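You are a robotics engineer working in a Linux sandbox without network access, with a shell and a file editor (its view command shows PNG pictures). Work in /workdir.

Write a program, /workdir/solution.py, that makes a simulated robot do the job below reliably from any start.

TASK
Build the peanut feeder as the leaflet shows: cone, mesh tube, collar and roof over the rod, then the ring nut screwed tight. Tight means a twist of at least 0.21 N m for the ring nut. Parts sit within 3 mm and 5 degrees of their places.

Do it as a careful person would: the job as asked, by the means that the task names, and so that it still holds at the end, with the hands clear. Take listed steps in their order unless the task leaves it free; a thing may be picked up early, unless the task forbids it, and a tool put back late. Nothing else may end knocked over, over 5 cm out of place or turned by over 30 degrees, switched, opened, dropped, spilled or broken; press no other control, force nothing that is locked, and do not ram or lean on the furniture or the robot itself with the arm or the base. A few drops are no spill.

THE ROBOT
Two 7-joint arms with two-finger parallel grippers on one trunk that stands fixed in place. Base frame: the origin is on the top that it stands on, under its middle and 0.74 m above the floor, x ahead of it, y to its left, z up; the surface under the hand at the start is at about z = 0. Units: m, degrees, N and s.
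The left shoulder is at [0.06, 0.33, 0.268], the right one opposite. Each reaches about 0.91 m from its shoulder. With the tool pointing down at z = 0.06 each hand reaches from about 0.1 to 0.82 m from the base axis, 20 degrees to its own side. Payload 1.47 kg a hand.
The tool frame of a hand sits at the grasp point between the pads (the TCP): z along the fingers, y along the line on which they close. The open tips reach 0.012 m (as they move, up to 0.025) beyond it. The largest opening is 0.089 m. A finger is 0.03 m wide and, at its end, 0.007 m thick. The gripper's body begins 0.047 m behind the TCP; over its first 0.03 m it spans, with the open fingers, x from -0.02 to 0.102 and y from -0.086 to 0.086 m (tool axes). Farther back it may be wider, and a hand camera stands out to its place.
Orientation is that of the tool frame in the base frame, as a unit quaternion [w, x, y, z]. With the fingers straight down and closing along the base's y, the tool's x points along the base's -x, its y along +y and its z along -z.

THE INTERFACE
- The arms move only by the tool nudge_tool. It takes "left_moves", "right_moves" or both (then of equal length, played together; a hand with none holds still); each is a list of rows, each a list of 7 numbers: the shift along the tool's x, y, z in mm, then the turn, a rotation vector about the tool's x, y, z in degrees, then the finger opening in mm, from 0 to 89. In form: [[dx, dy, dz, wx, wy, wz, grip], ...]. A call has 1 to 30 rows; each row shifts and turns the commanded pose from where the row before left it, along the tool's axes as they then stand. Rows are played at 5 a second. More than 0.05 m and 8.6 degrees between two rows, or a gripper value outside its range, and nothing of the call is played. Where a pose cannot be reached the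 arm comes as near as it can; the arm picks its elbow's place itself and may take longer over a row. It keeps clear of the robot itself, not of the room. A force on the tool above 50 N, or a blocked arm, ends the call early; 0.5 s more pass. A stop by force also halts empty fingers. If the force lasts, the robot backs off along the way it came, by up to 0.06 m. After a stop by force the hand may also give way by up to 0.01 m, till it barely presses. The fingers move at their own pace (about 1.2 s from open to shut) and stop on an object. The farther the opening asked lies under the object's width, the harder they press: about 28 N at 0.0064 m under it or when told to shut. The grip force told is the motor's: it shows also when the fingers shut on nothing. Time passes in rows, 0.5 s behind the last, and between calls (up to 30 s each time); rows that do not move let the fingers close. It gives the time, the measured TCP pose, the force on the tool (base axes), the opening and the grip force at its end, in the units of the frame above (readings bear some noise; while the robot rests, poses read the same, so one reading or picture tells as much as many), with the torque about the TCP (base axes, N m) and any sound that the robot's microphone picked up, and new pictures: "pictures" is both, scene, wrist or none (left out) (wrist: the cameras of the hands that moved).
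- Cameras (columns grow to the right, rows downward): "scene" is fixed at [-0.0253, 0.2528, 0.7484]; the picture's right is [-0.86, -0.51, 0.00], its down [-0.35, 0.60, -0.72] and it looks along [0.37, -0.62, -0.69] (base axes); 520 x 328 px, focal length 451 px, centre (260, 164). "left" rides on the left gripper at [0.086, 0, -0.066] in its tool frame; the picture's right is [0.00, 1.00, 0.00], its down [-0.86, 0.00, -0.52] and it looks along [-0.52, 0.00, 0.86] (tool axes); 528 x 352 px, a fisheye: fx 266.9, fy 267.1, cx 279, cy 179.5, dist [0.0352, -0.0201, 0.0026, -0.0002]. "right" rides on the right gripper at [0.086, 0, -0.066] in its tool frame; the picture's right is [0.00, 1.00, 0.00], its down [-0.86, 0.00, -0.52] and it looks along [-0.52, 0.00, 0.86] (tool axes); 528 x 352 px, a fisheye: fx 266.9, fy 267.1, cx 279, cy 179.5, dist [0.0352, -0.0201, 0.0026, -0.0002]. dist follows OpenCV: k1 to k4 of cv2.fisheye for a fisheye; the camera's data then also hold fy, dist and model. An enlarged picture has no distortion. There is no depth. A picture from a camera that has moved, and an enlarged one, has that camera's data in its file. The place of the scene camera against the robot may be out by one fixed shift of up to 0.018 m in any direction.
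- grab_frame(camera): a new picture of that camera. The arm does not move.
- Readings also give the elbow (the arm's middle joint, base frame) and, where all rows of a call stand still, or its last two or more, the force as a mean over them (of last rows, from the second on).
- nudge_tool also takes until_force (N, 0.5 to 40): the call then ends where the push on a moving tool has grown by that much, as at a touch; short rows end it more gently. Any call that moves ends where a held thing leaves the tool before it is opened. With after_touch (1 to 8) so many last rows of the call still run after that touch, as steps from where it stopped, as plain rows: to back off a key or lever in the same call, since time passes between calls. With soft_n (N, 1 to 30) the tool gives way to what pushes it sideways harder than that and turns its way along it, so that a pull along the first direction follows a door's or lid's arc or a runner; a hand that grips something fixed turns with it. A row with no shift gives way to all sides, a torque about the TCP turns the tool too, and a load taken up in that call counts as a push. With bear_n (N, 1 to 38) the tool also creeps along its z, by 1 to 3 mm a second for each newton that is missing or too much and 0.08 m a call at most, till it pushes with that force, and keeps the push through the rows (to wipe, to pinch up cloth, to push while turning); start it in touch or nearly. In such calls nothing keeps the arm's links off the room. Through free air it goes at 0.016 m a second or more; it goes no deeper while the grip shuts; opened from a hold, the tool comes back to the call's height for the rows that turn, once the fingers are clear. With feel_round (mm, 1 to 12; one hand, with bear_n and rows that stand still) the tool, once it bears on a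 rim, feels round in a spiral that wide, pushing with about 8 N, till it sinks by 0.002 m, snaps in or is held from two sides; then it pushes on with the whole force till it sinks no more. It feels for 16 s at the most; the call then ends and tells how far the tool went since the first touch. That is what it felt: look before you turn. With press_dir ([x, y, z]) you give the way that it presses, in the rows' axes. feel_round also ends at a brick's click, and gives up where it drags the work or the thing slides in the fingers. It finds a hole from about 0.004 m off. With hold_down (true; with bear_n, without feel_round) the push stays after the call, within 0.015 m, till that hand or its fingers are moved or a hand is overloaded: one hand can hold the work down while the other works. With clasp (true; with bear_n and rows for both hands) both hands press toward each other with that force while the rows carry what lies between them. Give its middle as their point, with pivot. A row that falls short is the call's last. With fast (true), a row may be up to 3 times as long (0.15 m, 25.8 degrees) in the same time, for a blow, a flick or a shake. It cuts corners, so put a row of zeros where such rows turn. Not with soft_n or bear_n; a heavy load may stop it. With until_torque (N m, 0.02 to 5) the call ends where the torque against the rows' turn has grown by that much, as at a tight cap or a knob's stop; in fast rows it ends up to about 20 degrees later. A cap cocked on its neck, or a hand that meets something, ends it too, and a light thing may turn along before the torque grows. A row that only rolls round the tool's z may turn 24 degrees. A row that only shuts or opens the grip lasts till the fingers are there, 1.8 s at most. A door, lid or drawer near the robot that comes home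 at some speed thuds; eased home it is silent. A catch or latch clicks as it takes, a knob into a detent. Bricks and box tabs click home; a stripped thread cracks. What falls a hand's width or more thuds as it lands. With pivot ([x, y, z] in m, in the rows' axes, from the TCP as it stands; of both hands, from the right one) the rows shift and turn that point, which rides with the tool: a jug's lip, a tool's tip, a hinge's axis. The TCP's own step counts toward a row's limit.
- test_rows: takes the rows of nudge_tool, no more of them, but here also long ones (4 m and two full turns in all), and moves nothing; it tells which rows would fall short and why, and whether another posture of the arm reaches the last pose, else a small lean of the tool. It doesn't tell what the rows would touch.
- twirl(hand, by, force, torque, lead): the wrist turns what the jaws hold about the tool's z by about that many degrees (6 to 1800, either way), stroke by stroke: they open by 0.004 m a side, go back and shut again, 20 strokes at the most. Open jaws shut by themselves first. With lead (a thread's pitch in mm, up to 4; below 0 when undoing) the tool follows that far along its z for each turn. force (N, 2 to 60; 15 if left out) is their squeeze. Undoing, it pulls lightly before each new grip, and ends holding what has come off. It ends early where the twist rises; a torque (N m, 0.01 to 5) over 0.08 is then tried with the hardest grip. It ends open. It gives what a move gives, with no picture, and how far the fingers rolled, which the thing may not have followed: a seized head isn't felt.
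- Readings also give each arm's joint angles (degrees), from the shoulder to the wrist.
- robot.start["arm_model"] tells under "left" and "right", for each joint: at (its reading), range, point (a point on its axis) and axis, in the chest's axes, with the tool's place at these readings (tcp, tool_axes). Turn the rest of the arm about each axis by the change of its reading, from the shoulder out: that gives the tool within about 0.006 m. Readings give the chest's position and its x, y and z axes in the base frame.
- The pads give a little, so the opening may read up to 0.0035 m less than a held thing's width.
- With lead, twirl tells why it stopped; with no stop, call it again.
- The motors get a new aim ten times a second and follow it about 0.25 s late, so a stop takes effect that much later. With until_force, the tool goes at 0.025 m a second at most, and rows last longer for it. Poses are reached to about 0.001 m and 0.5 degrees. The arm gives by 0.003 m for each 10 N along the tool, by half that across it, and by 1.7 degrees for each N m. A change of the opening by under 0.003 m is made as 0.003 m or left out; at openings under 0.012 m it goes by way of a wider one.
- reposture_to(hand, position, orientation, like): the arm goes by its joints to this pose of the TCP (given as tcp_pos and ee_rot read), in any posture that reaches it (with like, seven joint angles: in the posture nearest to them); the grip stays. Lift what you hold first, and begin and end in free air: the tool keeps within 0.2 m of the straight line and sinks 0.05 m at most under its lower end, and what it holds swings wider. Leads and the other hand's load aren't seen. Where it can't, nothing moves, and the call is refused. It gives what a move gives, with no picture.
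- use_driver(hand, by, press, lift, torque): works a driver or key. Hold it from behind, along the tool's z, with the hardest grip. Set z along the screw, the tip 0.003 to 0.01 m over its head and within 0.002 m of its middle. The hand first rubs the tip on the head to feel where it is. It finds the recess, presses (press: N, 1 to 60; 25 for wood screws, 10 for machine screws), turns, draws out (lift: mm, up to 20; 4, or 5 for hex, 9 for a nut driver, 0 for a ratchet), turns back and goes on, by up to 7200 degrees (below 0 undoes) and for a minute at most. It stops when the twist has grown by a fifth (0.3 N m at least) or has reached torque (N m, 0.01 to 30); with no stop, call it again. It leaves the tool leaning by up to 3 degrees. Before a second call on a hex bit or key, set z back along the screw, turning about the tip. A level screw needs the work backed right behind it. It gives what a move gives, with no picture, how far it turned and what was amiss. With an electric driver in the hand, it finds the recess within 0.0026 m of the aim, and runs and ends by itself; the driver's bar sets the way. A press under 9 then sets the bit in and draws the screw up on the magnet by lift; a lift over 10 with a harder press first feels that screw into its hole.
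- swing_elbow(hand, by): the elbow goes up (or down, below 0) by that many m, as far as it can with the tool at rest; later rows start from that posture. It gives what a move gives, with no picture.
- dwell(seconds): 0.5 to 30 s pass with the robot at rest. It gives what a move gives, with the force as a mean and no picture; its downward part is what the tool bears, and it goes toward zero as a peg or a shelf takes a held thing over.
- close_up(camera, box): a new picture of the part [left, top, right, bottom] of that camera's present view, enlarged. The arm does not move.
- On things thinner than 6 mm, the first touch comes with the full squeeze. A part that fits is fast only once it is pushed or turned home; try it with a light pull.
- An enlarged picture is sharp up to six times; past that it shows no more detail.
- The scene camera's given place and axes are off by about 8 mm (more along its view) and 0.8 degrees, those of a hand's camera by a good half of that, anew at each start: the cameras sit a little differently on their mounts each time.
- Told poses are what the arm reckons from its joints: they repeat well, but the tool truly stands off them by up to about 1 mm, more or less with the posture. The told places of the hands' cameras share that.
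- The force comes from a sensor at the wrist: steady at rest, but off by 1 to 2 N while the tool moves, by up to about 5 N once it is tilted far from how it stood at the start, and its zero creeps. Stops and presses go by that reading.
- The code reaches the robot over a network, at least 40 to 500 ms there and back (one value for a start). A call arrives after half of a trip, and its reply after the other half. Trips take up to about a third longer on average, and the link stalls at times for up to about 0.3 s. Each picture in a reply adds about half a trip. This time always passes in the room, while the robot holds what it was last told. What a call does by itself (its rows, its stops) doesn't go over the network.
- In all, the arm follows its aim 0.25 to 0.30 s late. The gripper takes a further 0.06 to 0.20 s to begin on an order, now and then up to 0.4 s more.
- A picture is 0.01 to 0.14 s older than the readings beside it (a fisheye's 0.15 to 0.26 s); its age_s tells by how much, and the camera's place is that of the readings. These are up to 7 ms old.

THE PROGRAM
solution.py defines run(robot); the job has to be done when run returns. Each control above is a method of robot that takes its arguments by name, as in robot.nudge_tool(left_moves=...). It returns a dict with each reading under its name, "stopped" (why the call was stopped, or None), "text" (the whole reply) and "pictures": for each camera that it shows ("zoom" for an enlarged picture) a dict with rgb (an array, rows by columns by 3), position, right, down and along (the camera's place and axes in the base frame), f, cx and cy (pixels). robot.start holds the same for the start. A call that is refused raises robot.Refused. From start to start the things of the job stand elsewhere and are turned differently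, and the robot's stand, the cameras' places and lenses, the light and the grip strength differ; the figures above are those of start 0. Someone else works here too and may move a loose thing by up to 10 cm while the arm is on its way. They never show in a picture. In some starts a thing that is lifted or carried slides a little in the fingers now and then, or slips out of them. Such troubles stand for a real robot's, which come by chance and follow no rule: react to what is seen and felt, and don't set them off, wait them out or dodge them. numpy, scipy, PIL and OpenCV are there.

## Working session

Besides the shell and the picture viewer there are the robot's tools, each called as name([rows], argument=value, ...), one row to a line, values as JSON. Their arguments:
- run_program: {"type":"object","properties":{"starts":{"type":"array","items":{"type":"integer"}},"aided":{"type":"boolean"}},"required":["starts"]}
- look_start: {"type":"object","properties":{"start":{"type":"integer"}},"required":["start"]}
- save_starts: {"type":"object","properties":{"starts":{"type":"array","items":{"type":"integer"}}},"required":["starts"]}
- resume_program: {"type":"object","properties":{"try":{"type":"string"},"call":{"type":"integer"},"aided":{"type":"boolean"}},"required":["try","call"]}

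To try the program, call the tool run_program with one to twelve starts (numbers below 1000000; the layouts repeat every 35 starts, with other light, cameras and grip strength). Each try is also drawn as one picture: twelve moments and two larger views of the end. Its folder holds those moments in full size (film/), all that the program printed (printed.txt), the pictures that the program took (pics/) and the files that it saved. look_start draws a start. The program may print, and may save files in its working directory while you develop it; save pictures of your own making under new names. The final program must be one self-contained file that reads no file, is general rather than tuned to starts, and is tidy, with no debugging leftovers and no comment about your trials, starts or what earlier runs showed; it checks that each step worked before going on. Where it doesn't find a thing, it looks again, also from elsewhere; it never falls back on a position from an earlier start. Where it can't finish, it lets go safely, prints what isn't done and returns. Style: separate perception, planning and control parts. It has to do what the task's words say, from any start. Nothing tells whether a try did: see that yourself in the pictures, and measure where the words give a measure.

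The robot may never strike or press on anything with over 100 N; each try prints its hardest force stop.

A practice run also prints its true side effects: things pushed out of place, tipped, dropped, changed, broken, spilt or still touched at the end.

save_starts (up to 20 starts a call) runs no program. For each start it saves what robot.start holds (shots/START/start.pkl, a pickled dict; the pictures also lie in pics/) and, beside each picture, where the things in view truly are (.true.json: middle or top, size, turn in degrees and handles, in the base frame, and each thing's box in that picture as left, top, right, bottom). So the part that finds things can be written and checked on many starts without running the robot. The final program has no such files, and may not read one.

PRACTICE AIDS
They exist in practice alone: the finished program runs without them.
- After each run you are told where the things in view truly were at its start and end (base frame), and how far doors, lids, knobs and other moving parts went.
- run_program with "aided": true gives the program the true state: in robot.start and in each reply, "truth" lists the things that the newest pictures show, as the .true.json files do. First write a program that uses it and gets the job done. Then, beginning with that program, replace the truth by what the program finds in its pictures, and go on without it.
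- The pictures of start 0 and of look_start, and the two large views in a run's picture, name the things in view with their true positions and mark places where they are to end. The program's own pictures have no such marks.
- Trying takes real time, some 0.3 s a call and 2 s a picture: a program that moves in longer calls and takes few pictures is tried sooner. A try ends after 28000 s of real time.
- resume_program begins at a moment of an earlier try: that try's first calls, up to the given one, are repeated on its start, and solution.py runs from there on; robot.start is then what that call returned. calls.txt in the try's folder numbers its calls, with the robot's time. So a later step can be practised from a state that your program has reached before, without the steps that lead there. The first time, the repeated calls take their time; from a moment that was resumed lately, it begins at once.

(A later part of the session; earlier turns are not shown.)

```bash
cd /workdir && wc -l src/* && cat src/00_head.py src/10_shapes.py src/15_parts.py src/17_gripper.py
```

```text
   100 src/00_head.py
   111 src/10_shapes.py
    63 src/15_parts.py
    44 src/17_gripper.py
   108 src/20_camera.py
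   197 src/30_fit.py
    78 src/35_table.py
    99 src/40_search.py
   164 src/50_arm.py
   304 src/55_room.py
   225 src/60_grips.py
   110 src/70_hand.py
    40 src/75_eyes.py
   124 src/77_scout.py
   245 src/80_moves.py
   169 src/90_job.py
  2181 total
"""Build the peanut feeder: cone, mesh tube, collar and roof over the rod, then the ring nut.

The right arm does the work and sees with its own camera; the left arm is parked.
Lengths are in metres and angles in degrees unless a name says otherwise.
"""
import itertools
from dataclasses import dataclass, field

import cv2
import numpy as np
from scipy.spatial.transform import Rotation

UP = np.array([0.0, 0.0, 1.0])
FISHEYE_FIELD = 1.05


class Trouble(Exception):
    """A step did not work; its caller may look again and retry."""


class NoWay(Trouble):
    """The arm has no safe way to any of the poses asked."""


class Lost(Trouble):
    """A thing is not at the place where it was taken to be."""


class GiveUp(Exception):
    """The job cannot be finished."""


# ----------------------------------------------------------------------------------------------
# Geometry
# ----------------------------------------------------------------------------------------------

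def unit(v):
    return v / (np.linalg.norm(v, axis=-1, keepdims=True) + 1e-12)


def wrap(angle, half=180.0):
    return (angle + half) % (2 * half) - half


def heading(angle):
    return np.array([np.cos(np.radians(angle)), np.sin(np.radians(angle)), 0.0])


def bearing(v):
    return np.degrees(np.arctan2(v[..., 1], v[..., 0]))


def turn(vector):
    """Rotation matrix of a rotation vector in degrees."""
    return Rotation.from_rotvec(vector, degrees=True).as_matrix()


def angle_between(a, b):
    return np.degrees(np.arctan2(np.linalg.norm(np.cross(a, b)), np.dot(a, b)))


def ramp(x, low, high):
    """0 at `low`, 1 at `high`, linear between."""
    return np.clip((x - low) / (high - low), 0.0, 1.0)


def circle(radius, axis, count):
    """Points round the origin, about an axis that is square to x."""
    a = np.linspace(0, 2 * np.pi, count, endpoint=False)
    return radius * (np.outer(np.cos(a), [1, 0, 0]) + np.outer(np.sin(a), np.cross(axis, [1, 0, 0])))


@dataclass
class Frame:
    """A rigid placement: origin and axes."""
    p: np.ndarray
    R: np.ndarray = field(default_factory=lambda: np.eye(3))

    def __matmul__(self, other):
        return Frame(self.outer(other.p), self.R @ other.R)

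    def inverse(self):
        return Frame(-self.p @ self.R, self.R.T)

    def outer(self, points):
        return np.asarray(points) @ self.R.T + self.p

    def inner(self, points):
        return (np.asarray(points) - self.p) @ self.R

    def shifted(self, shift):
        return Frame(self.p + shift, self.R)

    @property
    def tilt(self):
        return angle_between(self.R[:, 2], UP)

    @property
    def on_end(self):
        return abs(self.R[2, 2]) > 0.9


# ----------------------------------------------------------------------------------------------
# The parts' shapes
# ----------------------------------------------------------------------------------------------

class Shape:
    """A body of revolution about z with its foot at z = 0, plus rings of round wire.

    `profile` lists (radius, height) from the foot up; a ring is (middle, axis, radius, wire radius).
    `bore` is the radius of the hole in its top. All these are given in millimetres.
    `rests` lists the tilts at which the body can lie on a table, the usual one first.
    """
    GOOD_MATCH = 0.4

    def __init__(self, name, material, profile, rings=(), bore=0, rests=(0,)):
        self.name, self.material, self.bore, self.rests = name, material, bore / 1000, rests
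        self.profile = np.array(profile, float) / 1000
        self.rings = [(np.array(c) / 1000, np.array(a, float), r / 1000, w / 1000) for c, a, r, w in rings]
        self.radius = max([self.profile[:, 0].max()] + [r + w for _, _, r, w in self.rings])
        self.height = max([self.profile[-1, 1]]
                          + [c[2] + w + r * (1 - a[2]) for c, a, r, w in self.rings])
        self.middle = self.height / 2 * UP
        self.reach = np.hypot(self.radius, self.height / 2)

    def skin(self, margin=0.0, count=24):
        """Points on the body's rims and wires, moved outward by `margin`."""
        points = [circle(r + margin, UP, count) + (z + margin * (2 * z / self.height - 1)) * UP for r, z in self.profile]
        for middle, axis, radius, wire in self.rings:
            thick = max(wire + margin, 0)
            points += [circle(radius + thick * out, axis, count) + middle + thick * along * axis
                       for out, along in ((1, 0), (0, 1), (0, -1))]
        return np.vstack(points)

    def lying(self, tilt, yaw, roll=0):
        """The body's place when it rests on the table with its middle above the origin."""
        R = turn(yaw * UP) @ turn([tilt, 0, 0]) @ turn(roll * UP)
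        return Frame(-(R @ self.middle) * [1, 1, 0] - (self.skin() @ R[2]).min() * UP, R)

    def distance(self, points):
        """Distance of points from the body, 0 inside."""
        rz = np.stack([np.hypot(points[..., 0], points[..., 1]), points[..., 2]], axis=-1)
        r, z = self.profile.T
        corners = np.vstack([[0, z[0]], self.profile, [0, z[-1]]])
        d = np.full(points.shape[:-1], np.inf)
        for a, b in zip(corners, corners[1:]):
            t = np.clip((rz - a) @ (b - a) / ((b - a) @ (b - a)), 0, 1)
            d = np.minimum(d, np.linalg.norm(rz - a - t[..., None] * (b - a), axis=-1))
        d[rz[..., 0] < np.interp(rz[..., 1], z, r, left=0, right=0)] = 0
        for middle, axis, radius, wire in self.rings:
            along = (points - middle) @ axis
            across = np.linalg.norm(points - middle - along[..., None] * axis, axis=-1)
            d = np.minimum(d, np.maximum(np.hypot(across - radius, along) - wire, 0))
        return d

    def hides(self, eye, points, beyond=-0.002):
        """Whether the lines of sight from `eye` to `points`, made longer by `beyond`, meet the body."""
        rays = unit(points - eye)
        t = rays @ (self.middle - eye) - self.reach
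        end = np.minimum(t + 2 * self.reach, np.linalg.norm(points - eye, axis=-1) + beyond)
        met = np.zeros(len(points), bool)
        going = (np.linalg.norm(np.cross(rays, self.middle - eye), axis=-1) < self.reach) & (t < end)
        for _ in range(80):
            i = np.flatnonzero(going)
            if not len(i):
                break
            d = self.distance(eye + rays[i] * t[i, None])
            met[i] = d < 5e-5
            t[i] += np.maximum(d, 2e-4)
            going[i] = ~met[i] & (t[i] < end[i])
        return met

    def rims(self):
        return [*self.profile, (self.bore, self.height)]

    def shows(self, eye, points):
        """Whether points on the body's edges can be seen from `eye`."""
        return ~self.hides(eye, points, beyond=-0.0004)

    def outline(self, eye):
        """Points of the edges seen from `eye`, the outward direction at each, and which are on the silhouette."""
        spacing = max(self.radius / 14, 0.001)
        points, tangents = [], []
        for r, z in self.rims():
            rim = circle(r, UP, int(2 * np.pi * r / spacing))
            points.append(rim + z * UP)
            tangents.append(np.cross(UP, rim))
        for (r0, z0), (r1, z1) in zip(self.profile, self.profile[1:]):
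            cosine = (r0 + (r1 - r0) / (z1 - z0 + 1e-9) * (eye[2] - z0)) / (np.hypot(*eye[:2]) + 1e-9)
            if z1 > z0 and abs(cosine) < 1:
                for side in (-1, 1):
                    spoke = heading(bearing(eye) + side * np.degrees(np.arccos(cosine)))
                    a, b = r0 * spoke + z0 * UP, r1 * spoke + z1 * UP
                    line = np.linspace(a, b, int(np.linalg.norm(b - a) / spacing) + 3)[1:-1]
                    points.append(line)
                    tangents.append(np.tile(b - a, (len(line), 1)))
        for middle, axis, radius, wire in self.rings:
            core = circle(radius, axis, int(2 * np.pi * radius / spacing))
            tangent = np.cross(axis, core)
            across = unit(np.cross(tangent, core + middle - eye))
            points += [core + middle + wire * across, core + middle - wire * across]
            tangents += [tangent, tangent]
        points = np.vstack(points)
        across = unit(np.cross(np.vstack(tangents), points - eye))
        ahead = self.hides(eye, points + 2e-4 * across, beyond=1.0)
        behind = self.hides(eye, points - 2e-4 * across, beyond=1.0)
        outer = ahead != behind
        seen = outer | self.shows(eye, points)
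        return points[seen], np.where(ahead[:, None], -across, across)[seen], outer[seen]


class Handle:
    """Where the fingers can take a part: between two heights on its axis, where it is `width` wide (in mm).

    They close on a "round" piece, on a ring's "rim" or "faces", or on both sides of a thin "shell".
    """

    def __init__(self, low, high, width, kind="round"):
        self.span, self.width, self.kind = np.array([low, high]) / 1000, width / 1000, kind

    def closing(self, place):
        """The line along which the fingers have to close, or None if any level one will do."""
        if self.kind in ("rim", "faces"):
            return place.R[:, int(self.kind == "faces")]
        if place.on_end:
            return None
        across = unit(np.cross(UP, place.R[:, 2]))
        return np.cross(across, UP) if self.kind == "shell" else across


class Part(Shape):
    """A shape that goes over the rod, till its foot is at the height `seat`.

    It goes there held by one of its `handles`, best with the hand leaning by `lean`.
    The `spare` handles serve to move or turn it when it lies badly.
    """

    def __init__(self, *shape, seat, lean, handles, spare=(), **more):
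        super().__init__(*shape, **more)
        self.seat, self.lean, self.handles, self.spare = seat / 1000, lean, list(handles), list(spare)
        self.hold = self.handles[0].span.mean()


class Mesh(Part):
    """A tube that can be seen through, but for a solid band at each end."""
    BAND, GOOD_MATCH = 0.007, 0.3

    def rims(self):
        return itertools.product((self.bore, self.radius), (0, self.BAND, self.height - self.BAND, self.height))

    def shows(self, eye, points):
        spokes, view = points * [1, 1, 0], eye - points
        outside = np.linalg.norm(spokes, axis=1) > (self.bore + self.radius) / 2
        upper = (points[:, 2] + 0.001) % (self.height - self.BAND) > self.BAND / 2
        return (outside == (np.sum(view * spokes, axis=1) > 0)) | (upper == (view[:, 2] > 0))


DISH = Shape("dish", "green", [(46, 0), (54, 14.7)], [((0, 0, 12), (0, 0, 1), 70, 2)])
ROD = Shape("rod", "steel", [(3, 0), (3, 157), (2, 158)])
CONE = Part("cone", "yellow", [(23, 0), (23, 2), (9, 18), (9, 33)], bore=3.5, rests=(0, 113, 180),
            seat=4, lean=35, handles=[Handle(21, 33, 18)], spare=[Handle(0, 2, 46)])
TUBE = Mesh("mesh tube", "steel", [(27.4, 0), (27.4, 55), (27.4, 110)], bore=25.4, rests=(0, 90),
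            seat=4, lean=20, handles=[Handle(94, 110, 56)])
COLLAR = Part("collar", "black", [(23, 0), (25, 8), (29, 8), (29, 12), (9, 12), (9, 24)], bore=3.5,
              rests=(0, 90, 147, 180), seat=106, lean=10, handles=[Handle(14, 24, 18)], spare=[Handle(8, 12, 58)])
ROOF = Part("roof", "green", [(56, 0), (56, 1.8), (12, 20), (12, 36)], bore=3.5, rests=(0, 142, 180),
            seat=114, lean=5, handles=[Handle(22, 36, 24)], spare=[Handle(0, 2, 2.5, "shell")])
NUT = Part("ring nut", "brass", [(9, 0), (9, 12)], [((0, 0, 23.5), (0, 1, 0), 12.25, 2.75)], rests=(104, 0),
           seat=154, lean=15, handles=[Handle(23, 24, 30, "rim"), Handle(22, 36, 5.5, "faces")])
PARTS = (CONE, TUBE, COLLAR, ROOF, NUT)

RING_THICKNESS, RING_WIDTH = 0.0055, 0.03
THREAD_PITCH = 0.001
THREAD_LENGTH = 0.004


# ----------------------------------------------------------------------------------------------
# The gripper's shape, in tool axes
# ----------------------------------------------------------------------------------------------

PAD_HALF_WIDTH = 0.015
PAD_SPHERES = 18


def finger_reach(opening):
    """How far the fingertips stand beyond the grasp point; the fingers swing on an arc."""
    return np.interp(opening, [0.0, 0.018, 0.032, 0.042, 0.056, 0.075, 0.089],
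                     [0.0245, 0.025, 0.0246, 0.0237, 0.0214, 0.0168, 0.012])


def fingertips(opening):
    """The corners of the fingers' ends."""
    return np.array(list(itertools.product((-PAD_HALF_WIDTH, PAD_HALF_WIDTH), (-opening / 2, opening / 2), [finger_reach(opening)])))


def hand_spheres(opening):
    """Spheres (x, y, z, radius) in tool axes that cover the hand; the pads come first."""
    half, tip = opening / 2, finger_reach(opening)
    pads = [(x, side * (half + 0.004), tip - back, 0.004)
            for side in (-1, 1) for x in (-0.011, 0.0, 0.011) for back in (0.004, 0.02, 0.036)]
    links = [(0, side * (half + out), z, r) for side in (-1, 1)
             for out, z, r in ((0.014, tip - 0.042, 0.014), (0.028, -0.05, 0.018))]
    body = [(0, y, -0.068, 0.022) for y in (-0.032, 0, 0.032)]
    body += [(0, -0.018, -0.095, 0.036), (0, 0.018, -0.095, 0.036), (0, 0, -0.13, 0.042),
             (-0.044, 0, -0.095, 0.02), (-0.044, 0, -0.115, 0.02),
             (0.092, 0, -0.087, 0.022), (0.068, 0, -0.112, 0.02)]
    return np.array(pads + links + body)


def finger_boxes(opening, margin):
    """Point clouds of the boxes that cover the fingers."""
    half, tip = opening / 2, finger_reach(opening)
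    for side, (wide, thick, back, front) in itertools.product(
            (-1, 1), ((0.015, 0.0075, -0.045, 0.0), (0.015, 0.014, -0.06, -0.015), (0.019, 0.04, -0.075, -0.036))):
        yield np.array(list(itertools.product(
            np.linspace(-wide - margin, wide + margin, 3),
            side * np.linspace(half - margin, half + thick + margin, 3),
            np.linspace(tip + back, tip + front + margin, 4))))
```

```bash
cd /workdir && cat src/80_moves.py src/90_job.py
```

```text
class Mover:
    """The working hand's skills. Each checks its outcome and raises Trouble if that is wrong."""

    def __init__(self, hand, planner, scout):
        self.hand, self.planner, self.scout, self.room = hand, planner, scout, planner.room
        self.grip = None

    def check_hold(self):
        hand = self.hand
        if hand.held and hand.opening < max(hand.held.opening - 0.006, hand.held.opening / 2):
            raise Lost(f"the {self.release().name} slipped out of the fingers")

    def go(self, pose, **options):
        """A straight move in free air."""
        stopped = self.hand.line(pose, **options)
        self.check_hold()
        if stopped or not self.hand.is_at(pose):
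            raise Trouble(f"the hand did not get through ({stopped or 'fell short'})")

    def at_rod(self, point):
        return DISH in self.room.places and np.linalg.norm((point - self.room.places[DISH].p)[:2]) < 0.03

    def rise(self):
        """Leave the table or the feeder upward."""
        hand = self.hand
        missing = self.planner.passing_height(hand.load, hand.pose) - hand.pose[2]
        if missing < 0.005:
            return
        if self.at_rod(hand.frame.outer(hand.held.seat.p if hand.held else [0, 0, 0.02])):
            corners = [raised(hand.pose, missing)]
        else:
            corners = self.planner.way_up(hand.q, hand.pose, hand.load)
        hand.follow(hand.steps(corners, shift=0.02))
        self.check_hold()

    def is_open(self, corners, touching):
        """Whether the arm gets from where it stands through the corners, by the room's record and by its own account."""
        hand = self.hand
        return not len(corners) or (self.planner.is_open(hand.q, [hand.pose, *corners], hand.load, touching)
                                    and hand.can_follow(corners))

    def travel(self, stretches, costs, touching=()):
        """Go to the beginning of the best stretch that can be reached, and return its number."""
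        hand = self.hand
        for _ in range(3):
            self.rise()
            route = self.planner.route(hand.q, hand.pose, stretches, costs, hand.load, touching)
            if route.postures is None:
                stopped = hand.follow(hand.steps(route.corners))
            else:
                stopped = hand.go_by_joints(route.postures)
            self.check_hold()
            if not stopped and hand.is_at(route.stretch[0]):
                hand.pose[3] = route.stretch[0, 3] + wrap(hand.pose[3] - route.stretch[0, 3])
                if self.is_open(route.stretch[1:], touching):
                    return route.number
            self.planner.failed_poses.append(route.stretch[-1])
            costs = costs + distrust(stretches, route.stretch[-1])
        raise Trouble("the arm does not get where it should")

    def view(self, point, yaw, lean, distance, above_axis=20):
        """Put the camera where it sees a point, as nearly in the wished way as there is room for."""
        self.travel(*viewpoints(self.planner, self.scout.eyes.in_hand, self.hand.load, point, yaw, lean, distance, above_axis))

    def view_feeder(self, yaw, lean):
        self.view(self.room.places[DISH].outer(self.room.stack[-1][1] / 2 * UP), yaw, lean, 0.33)

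    def hover_over(self, part):
        """Go above a part, making sure that nothing has been moved meanwhile, and return the grip to use."""
        for _ in range(3):
            grips, stretches, costs = grip_choices(self.planner, part)
            self.rise()
            self.hand.asked_opening = grips[np.argmin(costs)].opening
            number = self.travel(stretches, costs, [part])
            before = dict(self.room.places)
            self.scout.look()
            if all(place is before.get(shape) for shape, place in self.room.places.items()):
                break
        return grips[number]

    def pick(self, part):
        """Take hold of a part. After a failure, it is looked for afresh and the same grip is not soon tried again."""
        hand = self.hand
        try:
            grip = self.hover_over(part)
            self.planner.failed_poses.append(grip.pose(self.room.places[part]))
            hand.asked_opening = grip.opening
            self.go(drawn_back(self.planner.failed_poses[-1], LAST_STRETCH), until_force=10)
            place = self.scout.check(part)
            pose = grip.pose(place)
            if abs(wrap(pose[3] - hand.pose[3])) > 20 or grip.firmness(place) < 0.15:
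                raise Trouble(f"the {part.name} lies otherwise than it seemed")
            self.go(drawn_back(pose, 0.03))
            self.room.upset.add(part)
            self.reach_in(pose, grip.handle.width)
        finally:
            self.room.lose(part)
        hand.set_fingers(0)
        if not grip.caught(hand.opening):
            hand.set_fingers(grip.opening)
            raise Lost(f"the fingers missed the {part.name}")
        self.planner.failed_poses.pop()
        hand.held, self.grip = Load(hand.opening, part, grip.squared(hand.frame.inverse() @ place)), grip

    def reach_in(self, pose, width):
        """Bring the open fingers to a grip's pose; where that is close to the table, feel for the table first."""
        hand = self.hand
        if tool_frame(pose).outer(fingertips(width))[:, 2].min() < 0.002:
            self.go(raised(pose, 0.004), shift=0.005, until_force=8)
            if hand.line(raised(pose, -0.006), shift=0.001, until_force=3):
                pose = raised(pose, hand.frame.outer(fingertips(hand.opening))[:, 2].min() - 0.0004)
        else:
            self.go(pose, shift=0.005, until_force=8)
        hand.line(pose)

    def lower(self, pose, careful, force):
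        """Go straight down, slowly within the `careful` stretch at the end; returns whether it met something."""
        hand, stopped = self.hand, None
        if hand.pose[2] > pose[2] + careful + 0.002:
            stopped = hand.line(raised(pose, careful), shift=0.005, until_force=force)
        stopped = stopped or hand.line(pose, shift=force / 5000, until_force=force)
        self.check_hold()
        return bool(stopped)

    def release(self):
        """Open the fingers; returns the part that they held."""
        hand, load = self.hand, self.hand.held
        hand.set_fingers(min(hand.opening + RELEASE, 0.089))
        hand.held = None
        self.room.lose(load.shape, hand.frame @ load.seat)
        return load.shape

    def lay_aside(self):
        """Bring the held part to a clearing, as nearly as it usually rests as the hand can turn it."""
        hand = self.hand
        if isinstance(self.grip, Clamp):
            hand.line(dragging(self.planner, hand.q, hand.pose, hand.held), shift=0.008, until_force=10)
        else:
            stretches, costs = layings(self.planner, hand.held, self.grip, hand.frame.p)
            self.lower(raised(stretches[self.travel(stretches, costs), 1], -0.008), 0.02, 3)
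        self.release()
        self.rise()

    def reaches_rod(self):
        return not self.grip.detour and threadings(self.planner, self.hand.held)[1].min() < DETOUR

    def thread(self):
        """Bring the held part down over the rod, and let go of it on its seat."""
        hand, part = self.hand, self.hand.held.shape
        stretches, costs = threadings(self.planner, hand.held)
        yaw, lean = stretches[np.argmin(costs), 0, 3:5]
        self.view_feeder(*((yaw, lean) if abs(lean) < 55 else (hand.pose[3], 0)))
        self.scout.look()
        self.scout.check(DISH)
        self.travel(*threadings(self.planner, hand.held), [DISH])

        self.go(self.over_rod(ROD.height + 0.03))
        for aside in (0, 0.0015, -0.0015):
            self.scout.measure_over_rod()
            way = [self.over_rod(part.seat + 0.02), self.over_rod(part.seat)]
            if np.abs(way[0] - hand.pose)[4:].max() > 10 or not self.is_open(way, [DISH]):
                raise Trouble(f"the {part.name} has swung round in the fingers")
            gap = self.lower_to_seat(aside)
            if abs(gap) < (0.002 if part is NUT else 0.003):
                self.release()
                return
            self.go(raised(hand.pose, 0.02))
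        raise Trouble(f"the {part.name} stops {1000 * gap:+.1f} mm from its seat")

    def over_rod(self, height, aside=0.0):
        """The pose that holds the part upright with its foot at this height, on the rod's axis or a little aside."""
        hand, top = self.hand, self.room.places[DISH].outer(ROD.height * UP)
        foot = top + (height - ROD.height) * UP + aside * heading(hand.pose[3])
        return pose_with(hand.held.seat.p, foot, hand.pose[3], *hand.held.upright)

    def lower_to_seat(self, aside):
        """Line the held part up with the rod and lower it till it rests; returns how far above its seat that is."""
        hand, part = self.hand, self.hand.held.shape
        start = self.over_rod(min(hand.frame.outer(hand.held.seat.p)[2], ROD.height + 0.006), aside)
        self.go(start)
        hand.line(start)
        force, end = 4 if part is NUT else 7, self.over_rod(part.seat - 0.005, aside)
        tip = self.over_rod(ROD.height - 0.012, aside)
        met = end[2] < tip[2] < start[2] and part is not TUBE and self.lower(tip, 0.02, force)
        if not met:
            self.lower(end, 0.024 if part is TUBE else 0.013, force)
        return hand.pose[2] - self.over_rod(part.seat)[2]

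    def screw(self, ring):
        """Run the nut down in quarter turns and tighten it; returns the twist reached.

        The fingers take its ring by the faces and by the rim in turn; only the faces bear the last twist.
        """
        hand, base = self.hand, self.room.places[DISH].p[2]
        hand.asked_opening = CLEAR_OF_RING
        self.travel(*strokes(self.planner), [DISH])
        last = hand.pose[3] - STROKE
        yaw, snug = last + (bearing(ring.R[:, 0]) - last) % STROKE, False
        feeder, height = Frame(ring.p * [1, 1, 0] + base * UP), ring.p[2] - base
        self.go(screwing_pose(feeder, yaw, height + 0.04))
        for _ in range(int(THREAD_LENGTH / THREAD_PITCH + 3) * 4):
            self.go(screwing_pose(feeder, yaw, height), shift=0.01, until_force=8)
            idle_force, idle_twist = hand.force, hand.torque[2]
            hand.set_fingers(0)
            by_faces = hand.opening < RING_WIDTH / 2
            if abs(hand.opening - (RING_THICKNESS if by_faces else RING_WIDTH)) > 0.003:
                hand.set_fingers(CLEAR_OF_RING)
                raise Trouble("the fingers missed the nut's ring")
            if not (by_faces and snug):
                stopped = hand.roll(yaw - last, 12, bear_n=5, **({"until_torque": 0.08} if by_faces else {}))
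                snug |= bool(stopped) or hand.torque[2] - idle_twist > 0.07
            twist = self.tighten(last, idle_force, idle_twist) if by_faces and snug else 0.0
            hand.set_fingers(CLEAR_OF_RING)
            if twist >= TIGHT_TWIST:
                return twist
            height = max(height - (yaw - hand.pose[3]) / 360 * THREAD_PITCH, NUT.seat - THREAD_LENGTH)
            yaw = hand.pose[3]
            if yaw < last + 10:
                yaw += STROKE
                hand.roll(-STROKE, 23)
        raise Trouble("the nut does not get tight")

    def tighten(self, last_yaw, idle_force, idle_twist):
        """Turn the nut while pressing on it, so that the dish cannot spin along; returns the twist reached.

        The hand gives way sideways, so as not to drag the feeder.
        """
        hand, press, twists, shifts = self.hand, PRESS, [0.0, 0.0], []

        def bear(force, angle=0.0):
            shifts.append(3e-4 * (hand.force - idle_force) * [1, 1, 0])
            hand.roll(angle, 2, shifts[-1], bear_n=force)

        for force in np.linspace(0, press, 6)[1:]:
            bear(force)
        while min(twists[-2:]) < TIGHT_TWIST and hand.pose[3] > last_yaw - 10 and len(twists) < 30:
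            bear(press, 3 if twists[-1] < TIGHT_TWIST else 1)
            twists.append(hand.torque[2] - idle_twist)
            if twists[-1] > 0.15:
                press = min(press + 1.5, 36)
        for force in np.linspace(press, 1, 4)[1:]:
            hand.roll(0, 2, -np.sum(shifts, axis=0) / 3, bear_n=force)
        return min(twists[-2:])


# ----------------------------------------------------------------------------------------------
# The job
# ----------------------------------------------------------------------------------------------

class Job:
    ATTEMPTS = 20

    def __init__(self, robot):
        self.robot = robot
        self.hand = Hand(robot, "right", ArmModel(robot.start, "right"))
        self.eyes = Eyes(robot, self.hand)
        self.room = Room(right_edge([self.eyes.first]), 0.6, [Leaflet(Frame(np.array([0.41, 0, 0])), 2.0)])
        self.scout = Scout(self.eyes, self.room)
        self.mover = Mover(self.hand, Planner(self.hand.arm, self.room), self.scout)
        self.failures = 0

    def azimuth(self, point):
        return bearing(point - self.hand.arm.foot)

    def park_left_arm(self):
        left = Hand(self.robot, "left", ArmModel(self.robot.start, "left"))
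        left.follow(left.steps([raised(left.pose, max(LEFT_PARKED[2] - 0.03 - left.pose[2], 0)), LEFT_PARKED]))

    def survey(self):
        """Look over the table for its bounds, the leaflets and the parts, and correct the camera's mount."""
        self.hand.asked_opening = IDLE_OPENING
        wall, pictures = self.room.right_wall, []
        for x, y, yaw in ((0.26, wall + 0.13, -90), (0.4, wall / 2 + 0.03, 0), (0.28, 0.0, 90)):
            self.mover.view(np.array([x, y, 0]), yaw, -31, 0.47, above_axis=5)
            pictures.append(self.scout.look())
        self.map_room(pictures)
        self.persist(self.calibrate, "measure the dish")
        for picture in pictures:
            picture.camera = picture.told @ self.eyes.mount
        self.map_room(pictures)

    def map_room(self, pictures):
        room = self.room
        room.bare = bare_table(pictures)
        room.right_wall, room.front_wall = right_edge(pictures) or room.right_wall, front_edge(room.bare)
        room.leaflets = find_leaflets(pictures, room.front_wall)

    def calibrate(self):
        self.find(DISH)
        close_ups, places = [], []
        for side, lean in ((90, -30), (0, 0), (-90, 25)):
            self.mover.view_feeder(self.azimuth(self.room.places[DISH].p) + side, lean)
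            places.append(self.scout.check(DISH, 0.014).p)
            close_ups.append(self.scout.close_ups[DISH])
        if not self.scout.calibrate(close_ups, places):
            raise Trouble("the views of the dish do not agree")

    def find(self, shape):
        """Look for a thing where it last was and then all over the table, unless its place is known."""
        points = [np.array([x, y, 0]) for x in (0.18, 0.42) for y in np.linspace(self.room.right_wall + 0.12, 0.08, 4)]
        if shape in self.room.last_seen:
            last = self.room.last_seen[shape]
            points = [last] + sorted(points, key=lambda point: np.linalg.norm(point - last))
        for side in (0, 80, -80):
            for point in points:
                if shape in self.room.places:
                    return
                try:
                    self.mover.view(point, self.azimuth(point) + side, 0, 0.38)
                    self.scout.look()
                except NoWay:
                    continue
            if shape is not DISH:
                self.room.upset.add(shape)
        if shape not in self.room.places:
            raise GiveUp(f"the {shape.name} is nowhere to be seen")

    def persist(self, step, purpose):
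        """Repeat a step till it reports no trouble."""
        for self.failures in range(self.ATTEMPTS):
            try:
                return step()
            except Trouble as trouble:
                print(f"Trying again to {purpose}: {trouble}.")
        raise GiveUp(f"could not {purpose}")

    def fetch(self, part):
        """Get a part into the hand, in a grip with which it can go over the rod."""
        for _ in range(5):
            self.find(part)
            self.mover.pick(part)
            if self.mover.reaches_rod():
                return
            self.mover.lay_aside()
        raise Trouble(f"no grip on the {part.name} reaches the rod")

    def inspect(self, part, height):
        """Look at a part on the feeder, from more than one side if need be; returns its place if it sits right."""
        self.find(DISH)
        for side in (0, 70, -140):
            self.mover.view_feeder(self.hand.pose[3] + side, 10 if part is NUT else -5)
            place = self.scout.measure_on_feeder(part, height)
            if place:
                x, y, z = self.room.places[DISH].inner(place.outer(part.middle)) - part.middle
                if np.hypot(x, y) < 0.005 and -0.006 < z - height < 0.004 and place.tilt < 5:
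                    return place
        self.room.stack.pop()
        if not place:
            raise Lost(f"the {part.name} does not show on the feeder")
        self.room.places[part] = place
        raise Trouble(f"the {part.name} sits askew")

    def add(self, part):
        """Put a part on the feeder and see that it sits right."""
        if self.room.stack[-1][0] is not part:
            self.put_on(part)
        self.inspect(part, part.seat)

    def put_on(self, part):
        """Bring a part over the rod; one that slipped from the fingers there may well be on it."""
        self.find(DISH)
        if self.hand.held and (self.failures % 2 == 0 or not self.mover.reaches_rod()):
            self.mover.lay_aside()
        try:
            if not self.hand.held:
                self.fetch(part)
            self.mover.thread()
        except Trouble:
            if self.hand.held or part in self.room.places or not self.mover.at_rod(self.room.last_seen[part]):
                raise
        self.room.stack.append((part, part.seat))

    def tighten(self):
        """Screw the nut down and see that it has gone all the way; returns the twist reached."""
        if self.room.stack[-1][0] is not NUT:
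            self.put_on(NUT)
        ring = self.inspect(NUT, NUT.seat - THREAD_LENGTH / 2)
        twist = self.mover.screw(ring)
        self.inspect(NUT, NUT.seat - THREAD_LENGTH)
        return twist

    def work(self, to_do):
        self.park_left_arm()
        self.survey()
        for part in PARTS:
            self.find(part)
        for part in PARTS:
            self.persist(lambda: self.add(part), to_do[0])
            to_do.pop(0)
        twist = self.persist(self.tighten, to_do[0])
        to_do.pop(0)
        print(f"The feeder is built; the nut was tightened with {twist:.2f} N m.")

    def leave(self):
        """Put down whatever is held and take the hand clear."""
        try:
            if self.hand.held:
                self.mover.lay_aside()
            self.mover.rise()
            self.hand.line(raised(self.hand.pose, 0.05))
        except (Trouble, self.robot.Refused) as trouble:
            print(f"The hand could not leave as planned: {trouble}.")


def run(robot):
    job = Job(robot)
    to_do = [f"put on the {part.name}" for part in PARTS] + ["tighten the nut"]
    try:
        job.work(to_do)
    except Exception as reason:
        print(f"Stopped: {reason}. Not done: {', '.join(to_do)}.")
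    job.leave()
```

```bash
cd /workdir && cat src/60_grips.py src/70_hand.py
```

```text
# ----------------------------------------------------------------------------------------------
# Planning: how to take a part and bring it to the rod
# ----------------------------------------------------------------------------------------------

YAWS = np.arange(-180.0, 180.0, 15.0)
LAST_STRETCH = 0.05
RELEASE = 0.016
CLEAR_OF_RING = 0.04
STROKE = 90.0
DETOUR = 12.0


@dataclass
class Grip:
    """The fingers on one of a part's handles, with the hand at a yaw and a lean."""
    part: Part
    handle: Handle
    yaw: float
    lean: float

    @property
    def opening(self):
        return self.handle.width + (0.013 if self.handle.kind == "rim" else 0.02)

    @property
    def detour(self):
        """What it costs if the part has to be laid down and taken again before it can go over the rod."""
        return DETOUR * (self.handle in self.part.spare)

    def caught(self, opening):
        """Whether fingers that have shut to this opening hold the handle; edges sink into the pads."""
        width = self.handle.width
        return max(width - 0.0055, 0.3 * width) < opening < width + 0.003

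    def angles(self, place):
        """The hand's angles, squared up to the part where that matters."""
        closing = self.handle.closing(place)
        return self.yaw + (0 if closing is None else wrap(bearing(closing) + 90 - self.yaw, 90)), self.lean, 0.0

    def seatings(self, place):
        """Poses for the shut fingers, and how well the handle lies on the pads in each.

        That is below 0 where the fingers would meet the table or the rest of the part, or close askew.
        """
        handle, tip, angles = self.handle, finger_reach(self.handle.width), self.angles(place)
        contacts = place.outer(np.outer(np.linspace(*handle.span, 5), UP))
        across, depth = np.meshgrid(np.arange(-0.016, 0.0161, 0.001), np.arange(0, 0.0145, 0.0005))
        poses = pose_with(np.column_stack([across.ravel(), 0 * across.ravel(), tip - depth.ravel()]), contacts[2], *angles)
        R = tool_axes(angles)
        edges = [(x, 0) for x in np.linspace(-1, 1, 13)] + [(x, back) for x in (-1, 1) for back in (0.004, 0.01, 0.018)]
        outline = poses[:, None, :3] + np.array([(PAD_HALF_WIDTH * x, handle.width / 2 + 0.001, tip - back) for x, back in edges]) @ R.T
        closing = handle.closing(place)
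        clear = (outline[..., 2].min(axis=1) > 0.0004) & (closing is None or abs(closing[2]) < 0.72)
        clear &= self.part.distance(place.inner(outline)).min(axis=1) > 0.0009
        local = (contacts - poses[:, None, :3]) @ R
        margins = np.minimum(PAD_HALF_WIDTH - np.abs(local[..., 0]), tip - 0.001 - local[..., 2])
        return poses, np.where(clear, np.sqrt(np.clip(margins / 0.009, 0, 1)).mean(axis=1) - np.abs(across.ravel()) - depth.ravel(), -1)

    def pose(self, place):
        poses, firmness = self.seatings(place)
        return poses[np.argmax(firmness)]

    def firmness(self, place):
        return self.seatings(place)[1].max()

    def squared(self, seat):
        """The part's place in tool axes once the pads have pushed its handle into line."""
        axis, held_at = unit(seat.R[:, 2] * [1, 0, 1]), self.handle.span.mean() * UP
        R = np.column_stack([np.cross([0, 1, 0], axis), [0, 1, 0], axis]) @ turn(90 * (self.handle.kind == "rim") * UP)
        return Frame(seat.outer(held_at) * [1, 0, 1] - R @ held_at, R)


class Pinch(Grip):
    """The fingers on both faces of an overturned roof, at the highest point of its rim."""

    def seatings(self, place):
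        (r1, z1), (r0, z0) = self.part.profile[1:3]
        spoke = unit((place.R.T @ heading(self.yaw + 90) if place.on_end else place.R[2]) * [1, 1, 0])
        rim, outward = place.outer(r1 * spoke + z1 / 2 * UP), place.R @ ((r1 - r0) * spoke + (z1 - z0) * UP)
        yaw = self.yaw + wrap(bearing(outward) + 90 - self.yaw, 90)
        bank = np.clip(np.degrees(np.arctan2(outward @ heading(yaw - 90), outward[2])), -45, 45)
        return pose_with([0, 0, finger_reach(0) - 0.016], rim, yaw, 0.0, bank)[None], np.array([0.5])

    def squared(self, seat):
        return seat


class Clamp(Grip):
    """The fingers on both sides of a whole part, close to the table; this serves only to drag it."""
    detour = 1.5 * DETOUR

    def caught(self, opening):
        return opening > 0.003

    def seatings(self, place):
        skin = place.outer(self.part.skin())
        along = skin @ heading(self.yaw + 90)
        tips = fingertips(self.handle.width)
        lowest = [PAD_HALF_WIDTH * np.clip(self.lean / 30, -1, 1), 0, tips[0, 2]]
        pose = pose_with(lowest, skin[[along.argmin(), along.argmax()]].mean(axis=0), self.yaw, self.lean)
        pose = raised(pose, 0.0005 - tool_frame(pose).outer(fingertips(np.ptp(along)))[:, 2].min())
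        return pose[None], np.array([0.5 if np.ptp(along) < self.handle.width else -1])

    def squared(self, seat):
        return seat


def possible_grips(part, place):
    """Families of grips; in each the part sits about alike in the hand."""
    standing = place.tilt < 45
    leans = (-30, -15, 0, 10, 20, 28, 35, 42, 50) if standing else (-60, -52, -45, -35, -25, -15, -8, 0, 8, 15, 25, 35, 45)
    families = []
    for handle in part.handles + part.spare * (not standing):
        kind, own_leans = (Pinch, [0]) if handle.kind == "shell" else (Grip, leans)
        closing = handle.closing(place)
        if closing is None:
            families += [[kind(part, handle, yaw, lean) for yaw in YAWS] for lean in own_leans]
        else:
            families += [[kind(part, handle, bearing(closing) + side, lean)] for side in (-90, 90) for lean in own_leans]
    whole = Handle(0, 0, min(2000 * part.reach, 65))
    yaws = [yaw for yaw in YAWS if Clamp(part, whole, yaw, 0).firmness(place) > 0]
    return families + [[Clamp(part, whole, yaw, lean) for yaw in yaws] for lean in (0, 15, 30, 45, -15, -30, -45) if yaws]


def descents(planner, load, at, yaws, lean, bank):
    """Stretches that bring the held part's foot straight down to a point."""
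    poses = pose_with(load.seat.p, at, yaws, lean, bank)
    return np.stack([planner.climbed(raised(poses, 0.015), load, slant=0), poses], axis=1)


def threadings(planner, load):
    """Stretches that bring the held part upright down the rod to its seat, and their costs.

    With the camera hanging under the hand, the rod cannot be seen.
    """
    seat = planner.room.places[DISH].outer(load.shape.seat * UP)
    stretches = descents(planner, load, seat, YAWS, *load.upright)
    opened = Load(load.shape.handles[0].width + RELEASE, load.shape, load.seat)
    return stretches, planner.rate(stretches, opened, [DISH]) + DETOUR * (load.upright[0] > 65)


def turnings(load, grip):
    """The hand's leans and banks for laying a part down, with a cost for not laying it as it usually rests."""
    angles = np.array([(0, 0, a) if isinstance(grip, Pinch) else (0, a, 0) for a in range(-70, 71, 5)], float)
    ups = tool_axes(angles)[:, 2] @ load.seat.R
    usual = load.shape.lying(load.shape.rests[0], 0).R[2]
    costs = np.degrees(np.arccos(np.clip(np.maximum(ups @ usual, ups @ (usual * [1, -1, 1])), -1, 1))) / 12
    return angles[:, 1:], costs + (np.abs(angles).max(axis=1) / 50) ** 2


def grip_choices(planner, part):
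    """Grips on a part with their approaches and costs; those that do not reach the rod cost `DETOUR` more."""
    place, choices = planner.room.places[part], []
    for family in possible_grips(part, place):
        grip, firmness = family[0], family[0].firmness(place)
        if firmness < 0.25 or any(cost < grip.detour for *_, cost in choices):
            continue
        poses, hand = np.array([grip.pose(place) for grip in family]), Load(grip.opening)
        near = drawn_back(poses, LAST_STRETCH)
        stretches = np.stack([planner.climbed(near, hand), near, poses], axis=1)
        costs = planner.rate(stretches, hand, [part]) + 8 * max(0.7 - firmness, 0)
        load = Load(grip.opening, part, tool_frame(poses[0]).inverse() @ place)
        onward = max(DETOUR, grip.detour) + turnings(load, grip)[1].min()
        if costs.min() < BLOCKED and not grip.detour:
            onward = min(threadings(planner, load)[1].min(), onward)
        if place.tilt < 45:
            costs += abs(grip.lean - part.lean) / 12
        elif not grip.detour:
            costs += abs(abs(grip.lean) - part.lean) / 10
        choices += zip(family, stretches, costs + onward)
    if not choices:
        raise NoWay(f"the fingers find no hold on the {part.name}")
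    grips, stretches, costs = zip(*choices)
    return grips, np.array(stretches), np.array(costs)


def layings(planner, load, grip, near):
    """Stretches that set the held part down in a clearing, turned so that it is easy to take again."""
    shape, (tilts, tilt_costs) = load.shape, turnings(load, grip)
    stretches, costs = [], []
    for (clearing, cost), k in itertools.product(planner.room.clearings(planner.arm.foot, near, shape.reach),
                                                 np.argsort(tilt_costs)[:7:2]):
        rest = Frame(np.zeros(3), tool_axes([0, *tilts[k]]) @ load.seat.R)
        foot = -(rest.R @ shape.middle) * [1, 1, 0] - (shape.skin() @ rest.R[2]).min() * UP
        stretches.append(descents(planner, load, clearing + np.array([turn(yaw * UP) @ foot for yaw in YAWS]), YAWS, *tilts[k]))
        astray = wrap(bearing(rest.R[:, 2]) + YAWS - bearing(clearing - planner.arm.foot))
        costs.append(cost + tilt_costs[k] + (not rest.on_end) * np.abs(astray) / 30)
    stretches = np.concatenate(stretches)
    stretches = np.concatenate([stretches, drawn_back(stretches[:, 1:], 0.03)], axis=1)
    return stretches, np.concatenate(costs) + planner.rate(stretches, load)


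def dragging(planner, q, start, load):
    """The pose to which a clamped part is best drawn along the table, toward a clearing."""
    clearings, costs = zip(*planner.room.clearings(planner.arm.foot, start[:3], load.shape.reach))
    ends = raised(start, 0.001) + np.pad(0.08 * unit((clearings - start[:3])[:, :2]), ((0, 0), (0, 4)))
    ways = np.stack(np.broadcast_arrays(start, ends), axis=1)
    return ends[np.argmin(costs + tightness(planner.play(q, ways, load)[1]))]


def screwing_pose(feeder, yaw, foot_height):
    """The hand above the nut, its fingertips just clear of the nut's body."""
    return pose_with([0, 0, finger_reach(0.005)], feeder.outer((foot_height + NUT.profile[-1, 1] + 0.002) * UP), yaw, 0.0)


def strokes(planner):
    """Stretches that come down over the nut and turn through one stroke, and their costs."""
    poses = screwing_pose(planner.room.places[DISH], YAWS, NUT.seat)
    stretches = np.stack([raised(poses, 0.06), poses, yawed(poses, -STROKE)], axis=1)
    return stretches, planner.rate(stretches, Load(CLEAR_OF_RING), [DISH])


def viewpoints(planner, camera, load, point, yaw, lean, distance, above_axis):
    """Poses that show a point `above_axis` degrees up in the picture; they cost more the less they are as wished."""
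    turns, leans, nearer = np.array(list(itertools.product(
        range(-180, 180, 20), (0, -12, 12, -25, 25, -45), (0, 0.06, -0.05, -0.1)))).T
    ray = turn([above_axis, 0, 0])[:, 2]
    poses = pose_with(camera.outer(np.outer(distance - nearer, ray)), point, yaw + turns, lean + leans)
    too_low = np.maximum(planner.passing_height(load, poses) - poses[:, 2], 0)
    poses = raised(poses, too_low)[:, None]
    cramped = ramp(planner.arm.polar(poses)[:, 0, 0], 0.18, 0.05) + ramp(poses[:, 0, 0] - planner.arm.foot[0], 0.02, -0.1)
    costs = np.abs(turns) / 50 + np.abs(leans) / 15 + np.abs(nearer) * 8 + 3 * cramped + 60 * too_low
    return poses, costs + planner.rate(poses, load)


# ----------------------------------------------------------------------------------------------
# Control
# ----------------------------------------------------------------------------------------------

IDLE_OPENING = 0.014
PRESS = 25.0
TIGHT_TWIST = 0.32


class Hand:
    """One arm's readings and moves."""

    def __init__(self, robot, side, arm):
        self.robot, self.side, self.arm = robot, side, arm
        self.pose = np.array([0, 0, 0, -180.0 if side == "right" else 180.0, 0, 0])
        self.note(robot.start)
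        self.asked_opening = min(self.opening, 0.089)
        self.held = None

    @property
    def load(self):
        return self.held or Load(self.asked_opening)

    def note(self, reply):
        def read(name):
            return np.array(reply[f"{self.side}_{name}"], float)

        self.reply = reply
        self.frame = Frame(read("tcp_pos"), Rotation.from_quat(np.roll(read("ee_rot"), -1)).as_matrix())
        yaw = self.pose[3] + wrap(bearing(self.frame.R[:, 1]) + 90 - self.pose[3])
        self.pose = np.array([*self.frame.p, yaw, *lean_and_bank(self.frame.R[2])])
        self.q = np.radians(read("joint angles"))
        self.force, self.torque = read("contact_force"), read("ft_torque")
        self.opening = float(read("grip_width"))
        return reply["stopped"]

    def rows(self, poses):
        rows, last = [], self.frame
        for frame in map(tool_frame, poses):
            step = last.inverse() @ frame
            spin = Rotation.from_matrix(step.R).as_rotvec(degrees=True)
            rows.append([*(1000 * step.p).tolist(), *spin.tolist(), 1000 * float(self.asked_opening)])
            last = frame
        return rows

    def send(self, rows, **options):
        return self.note(self.robot.nudge_tool(**{f"{self.side}_moves": rows}, **options))

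    def can_follow(self, poses):
        """Whether the robot itself finds these poses in reach, one after the other."""
        return "fall short" not in self.robot.test_rows(**{f"{self.side}_moves": self.rows(poses)})["text"]

    def follow(self, poses, **options):
        """Go through the poses; returns why the arm stopped early, or None."""
        for first in range(0, len(poses), 30):
            some = poses[first:first + 30]
            rows = self.rows(some)
            self.pose[3] = some[len(some) // 2][3]
            stopped = self.send(rows, **options)
            if stopped:
                return stopped
        return None

    def steps(self, corners, shift=0.035, spin=7.0):
        """Poses from here through the corners, swinging round the arm's foot."""
        poses = [self.pose]
        for corner in corners:
            fine = self.arm.between(poses[-1], corner, np.linspace(0, 1, 21)[:, None])
            change = np.abs(np.diff(fine, axis=0)).max(axis=0) * 20
            count = int(max(np.linalg.norm(change[:3]) / shift, np.linalg.norm(change[3:]) / spin)) + 1
            poses += list(self.arm.between(poses[-1], corner, np.arange(1, count + 1)[:, None] / count))
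        return poses[1:]

    def line(self, pose, shift=0.03, **options):
        """Go straight to a pose nearby."""
        change = pose - self.pose
        change[3] = wrap(change[3])
        count = int(max(np.linalg.norm(change[:3]) / shift, np.linalg.norm(change[3:]) / 7.0)) + 1
        return self.follow(np.linspace(self.pose, self.pose + change, count + 1)[1:], **options)

    def is_at(self, pose, within=0.004):
        return np.linalg.norm((pose - self.pose)[:3]) < within and np.abs(wrap((pose - self.pose)[3:])).max() < 2

    def roll(self, angle, step, shift=(0, 0, 0), **options):
        """Turn about the fingers' direction, clockwise seen from behind."""
        count = max(int(np.ceil(abs(angle) / step)), 2)
        rows = np.tile([0, 0, 0, 0, 0, angle / count, 1000 * self.asked_opening], (count, 1))
        rows[0, :3] = 1000 * np.asarray(shift) @ self.frame.R
        return self.send(rows.tolist(), **options)

    def go_by_joints(self, postures):
        """Go through postures in short hops; returns why the arm did not, or None."""
        for first, last in zip([self.q, *postures], postures):
            for q in np.linspace(first, last, int(np.abs(last - first).max() / 0.4) + 2)[1:]:
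                frame = self.arm.tool_at(q)
                try:
                    stopped = self.note(self.robot.reposture_to(
                        hand=self.side, position=frame.p.tolist(), like=np.degrees(q).tolist(),
                        orientation=np.roll(Rotation.from_matrix(frame.R).as_quat(), 1).tolist()))
                except self.robot.Refused as refusal:
                    stopped = str(refusal)
                if stopped:
                    return stopped
        return None

    def set_fingers(self, opening):
        self.asked_opening = opening
        self.send([[0.0] * 6 + [1000 * float(opening)]])
```

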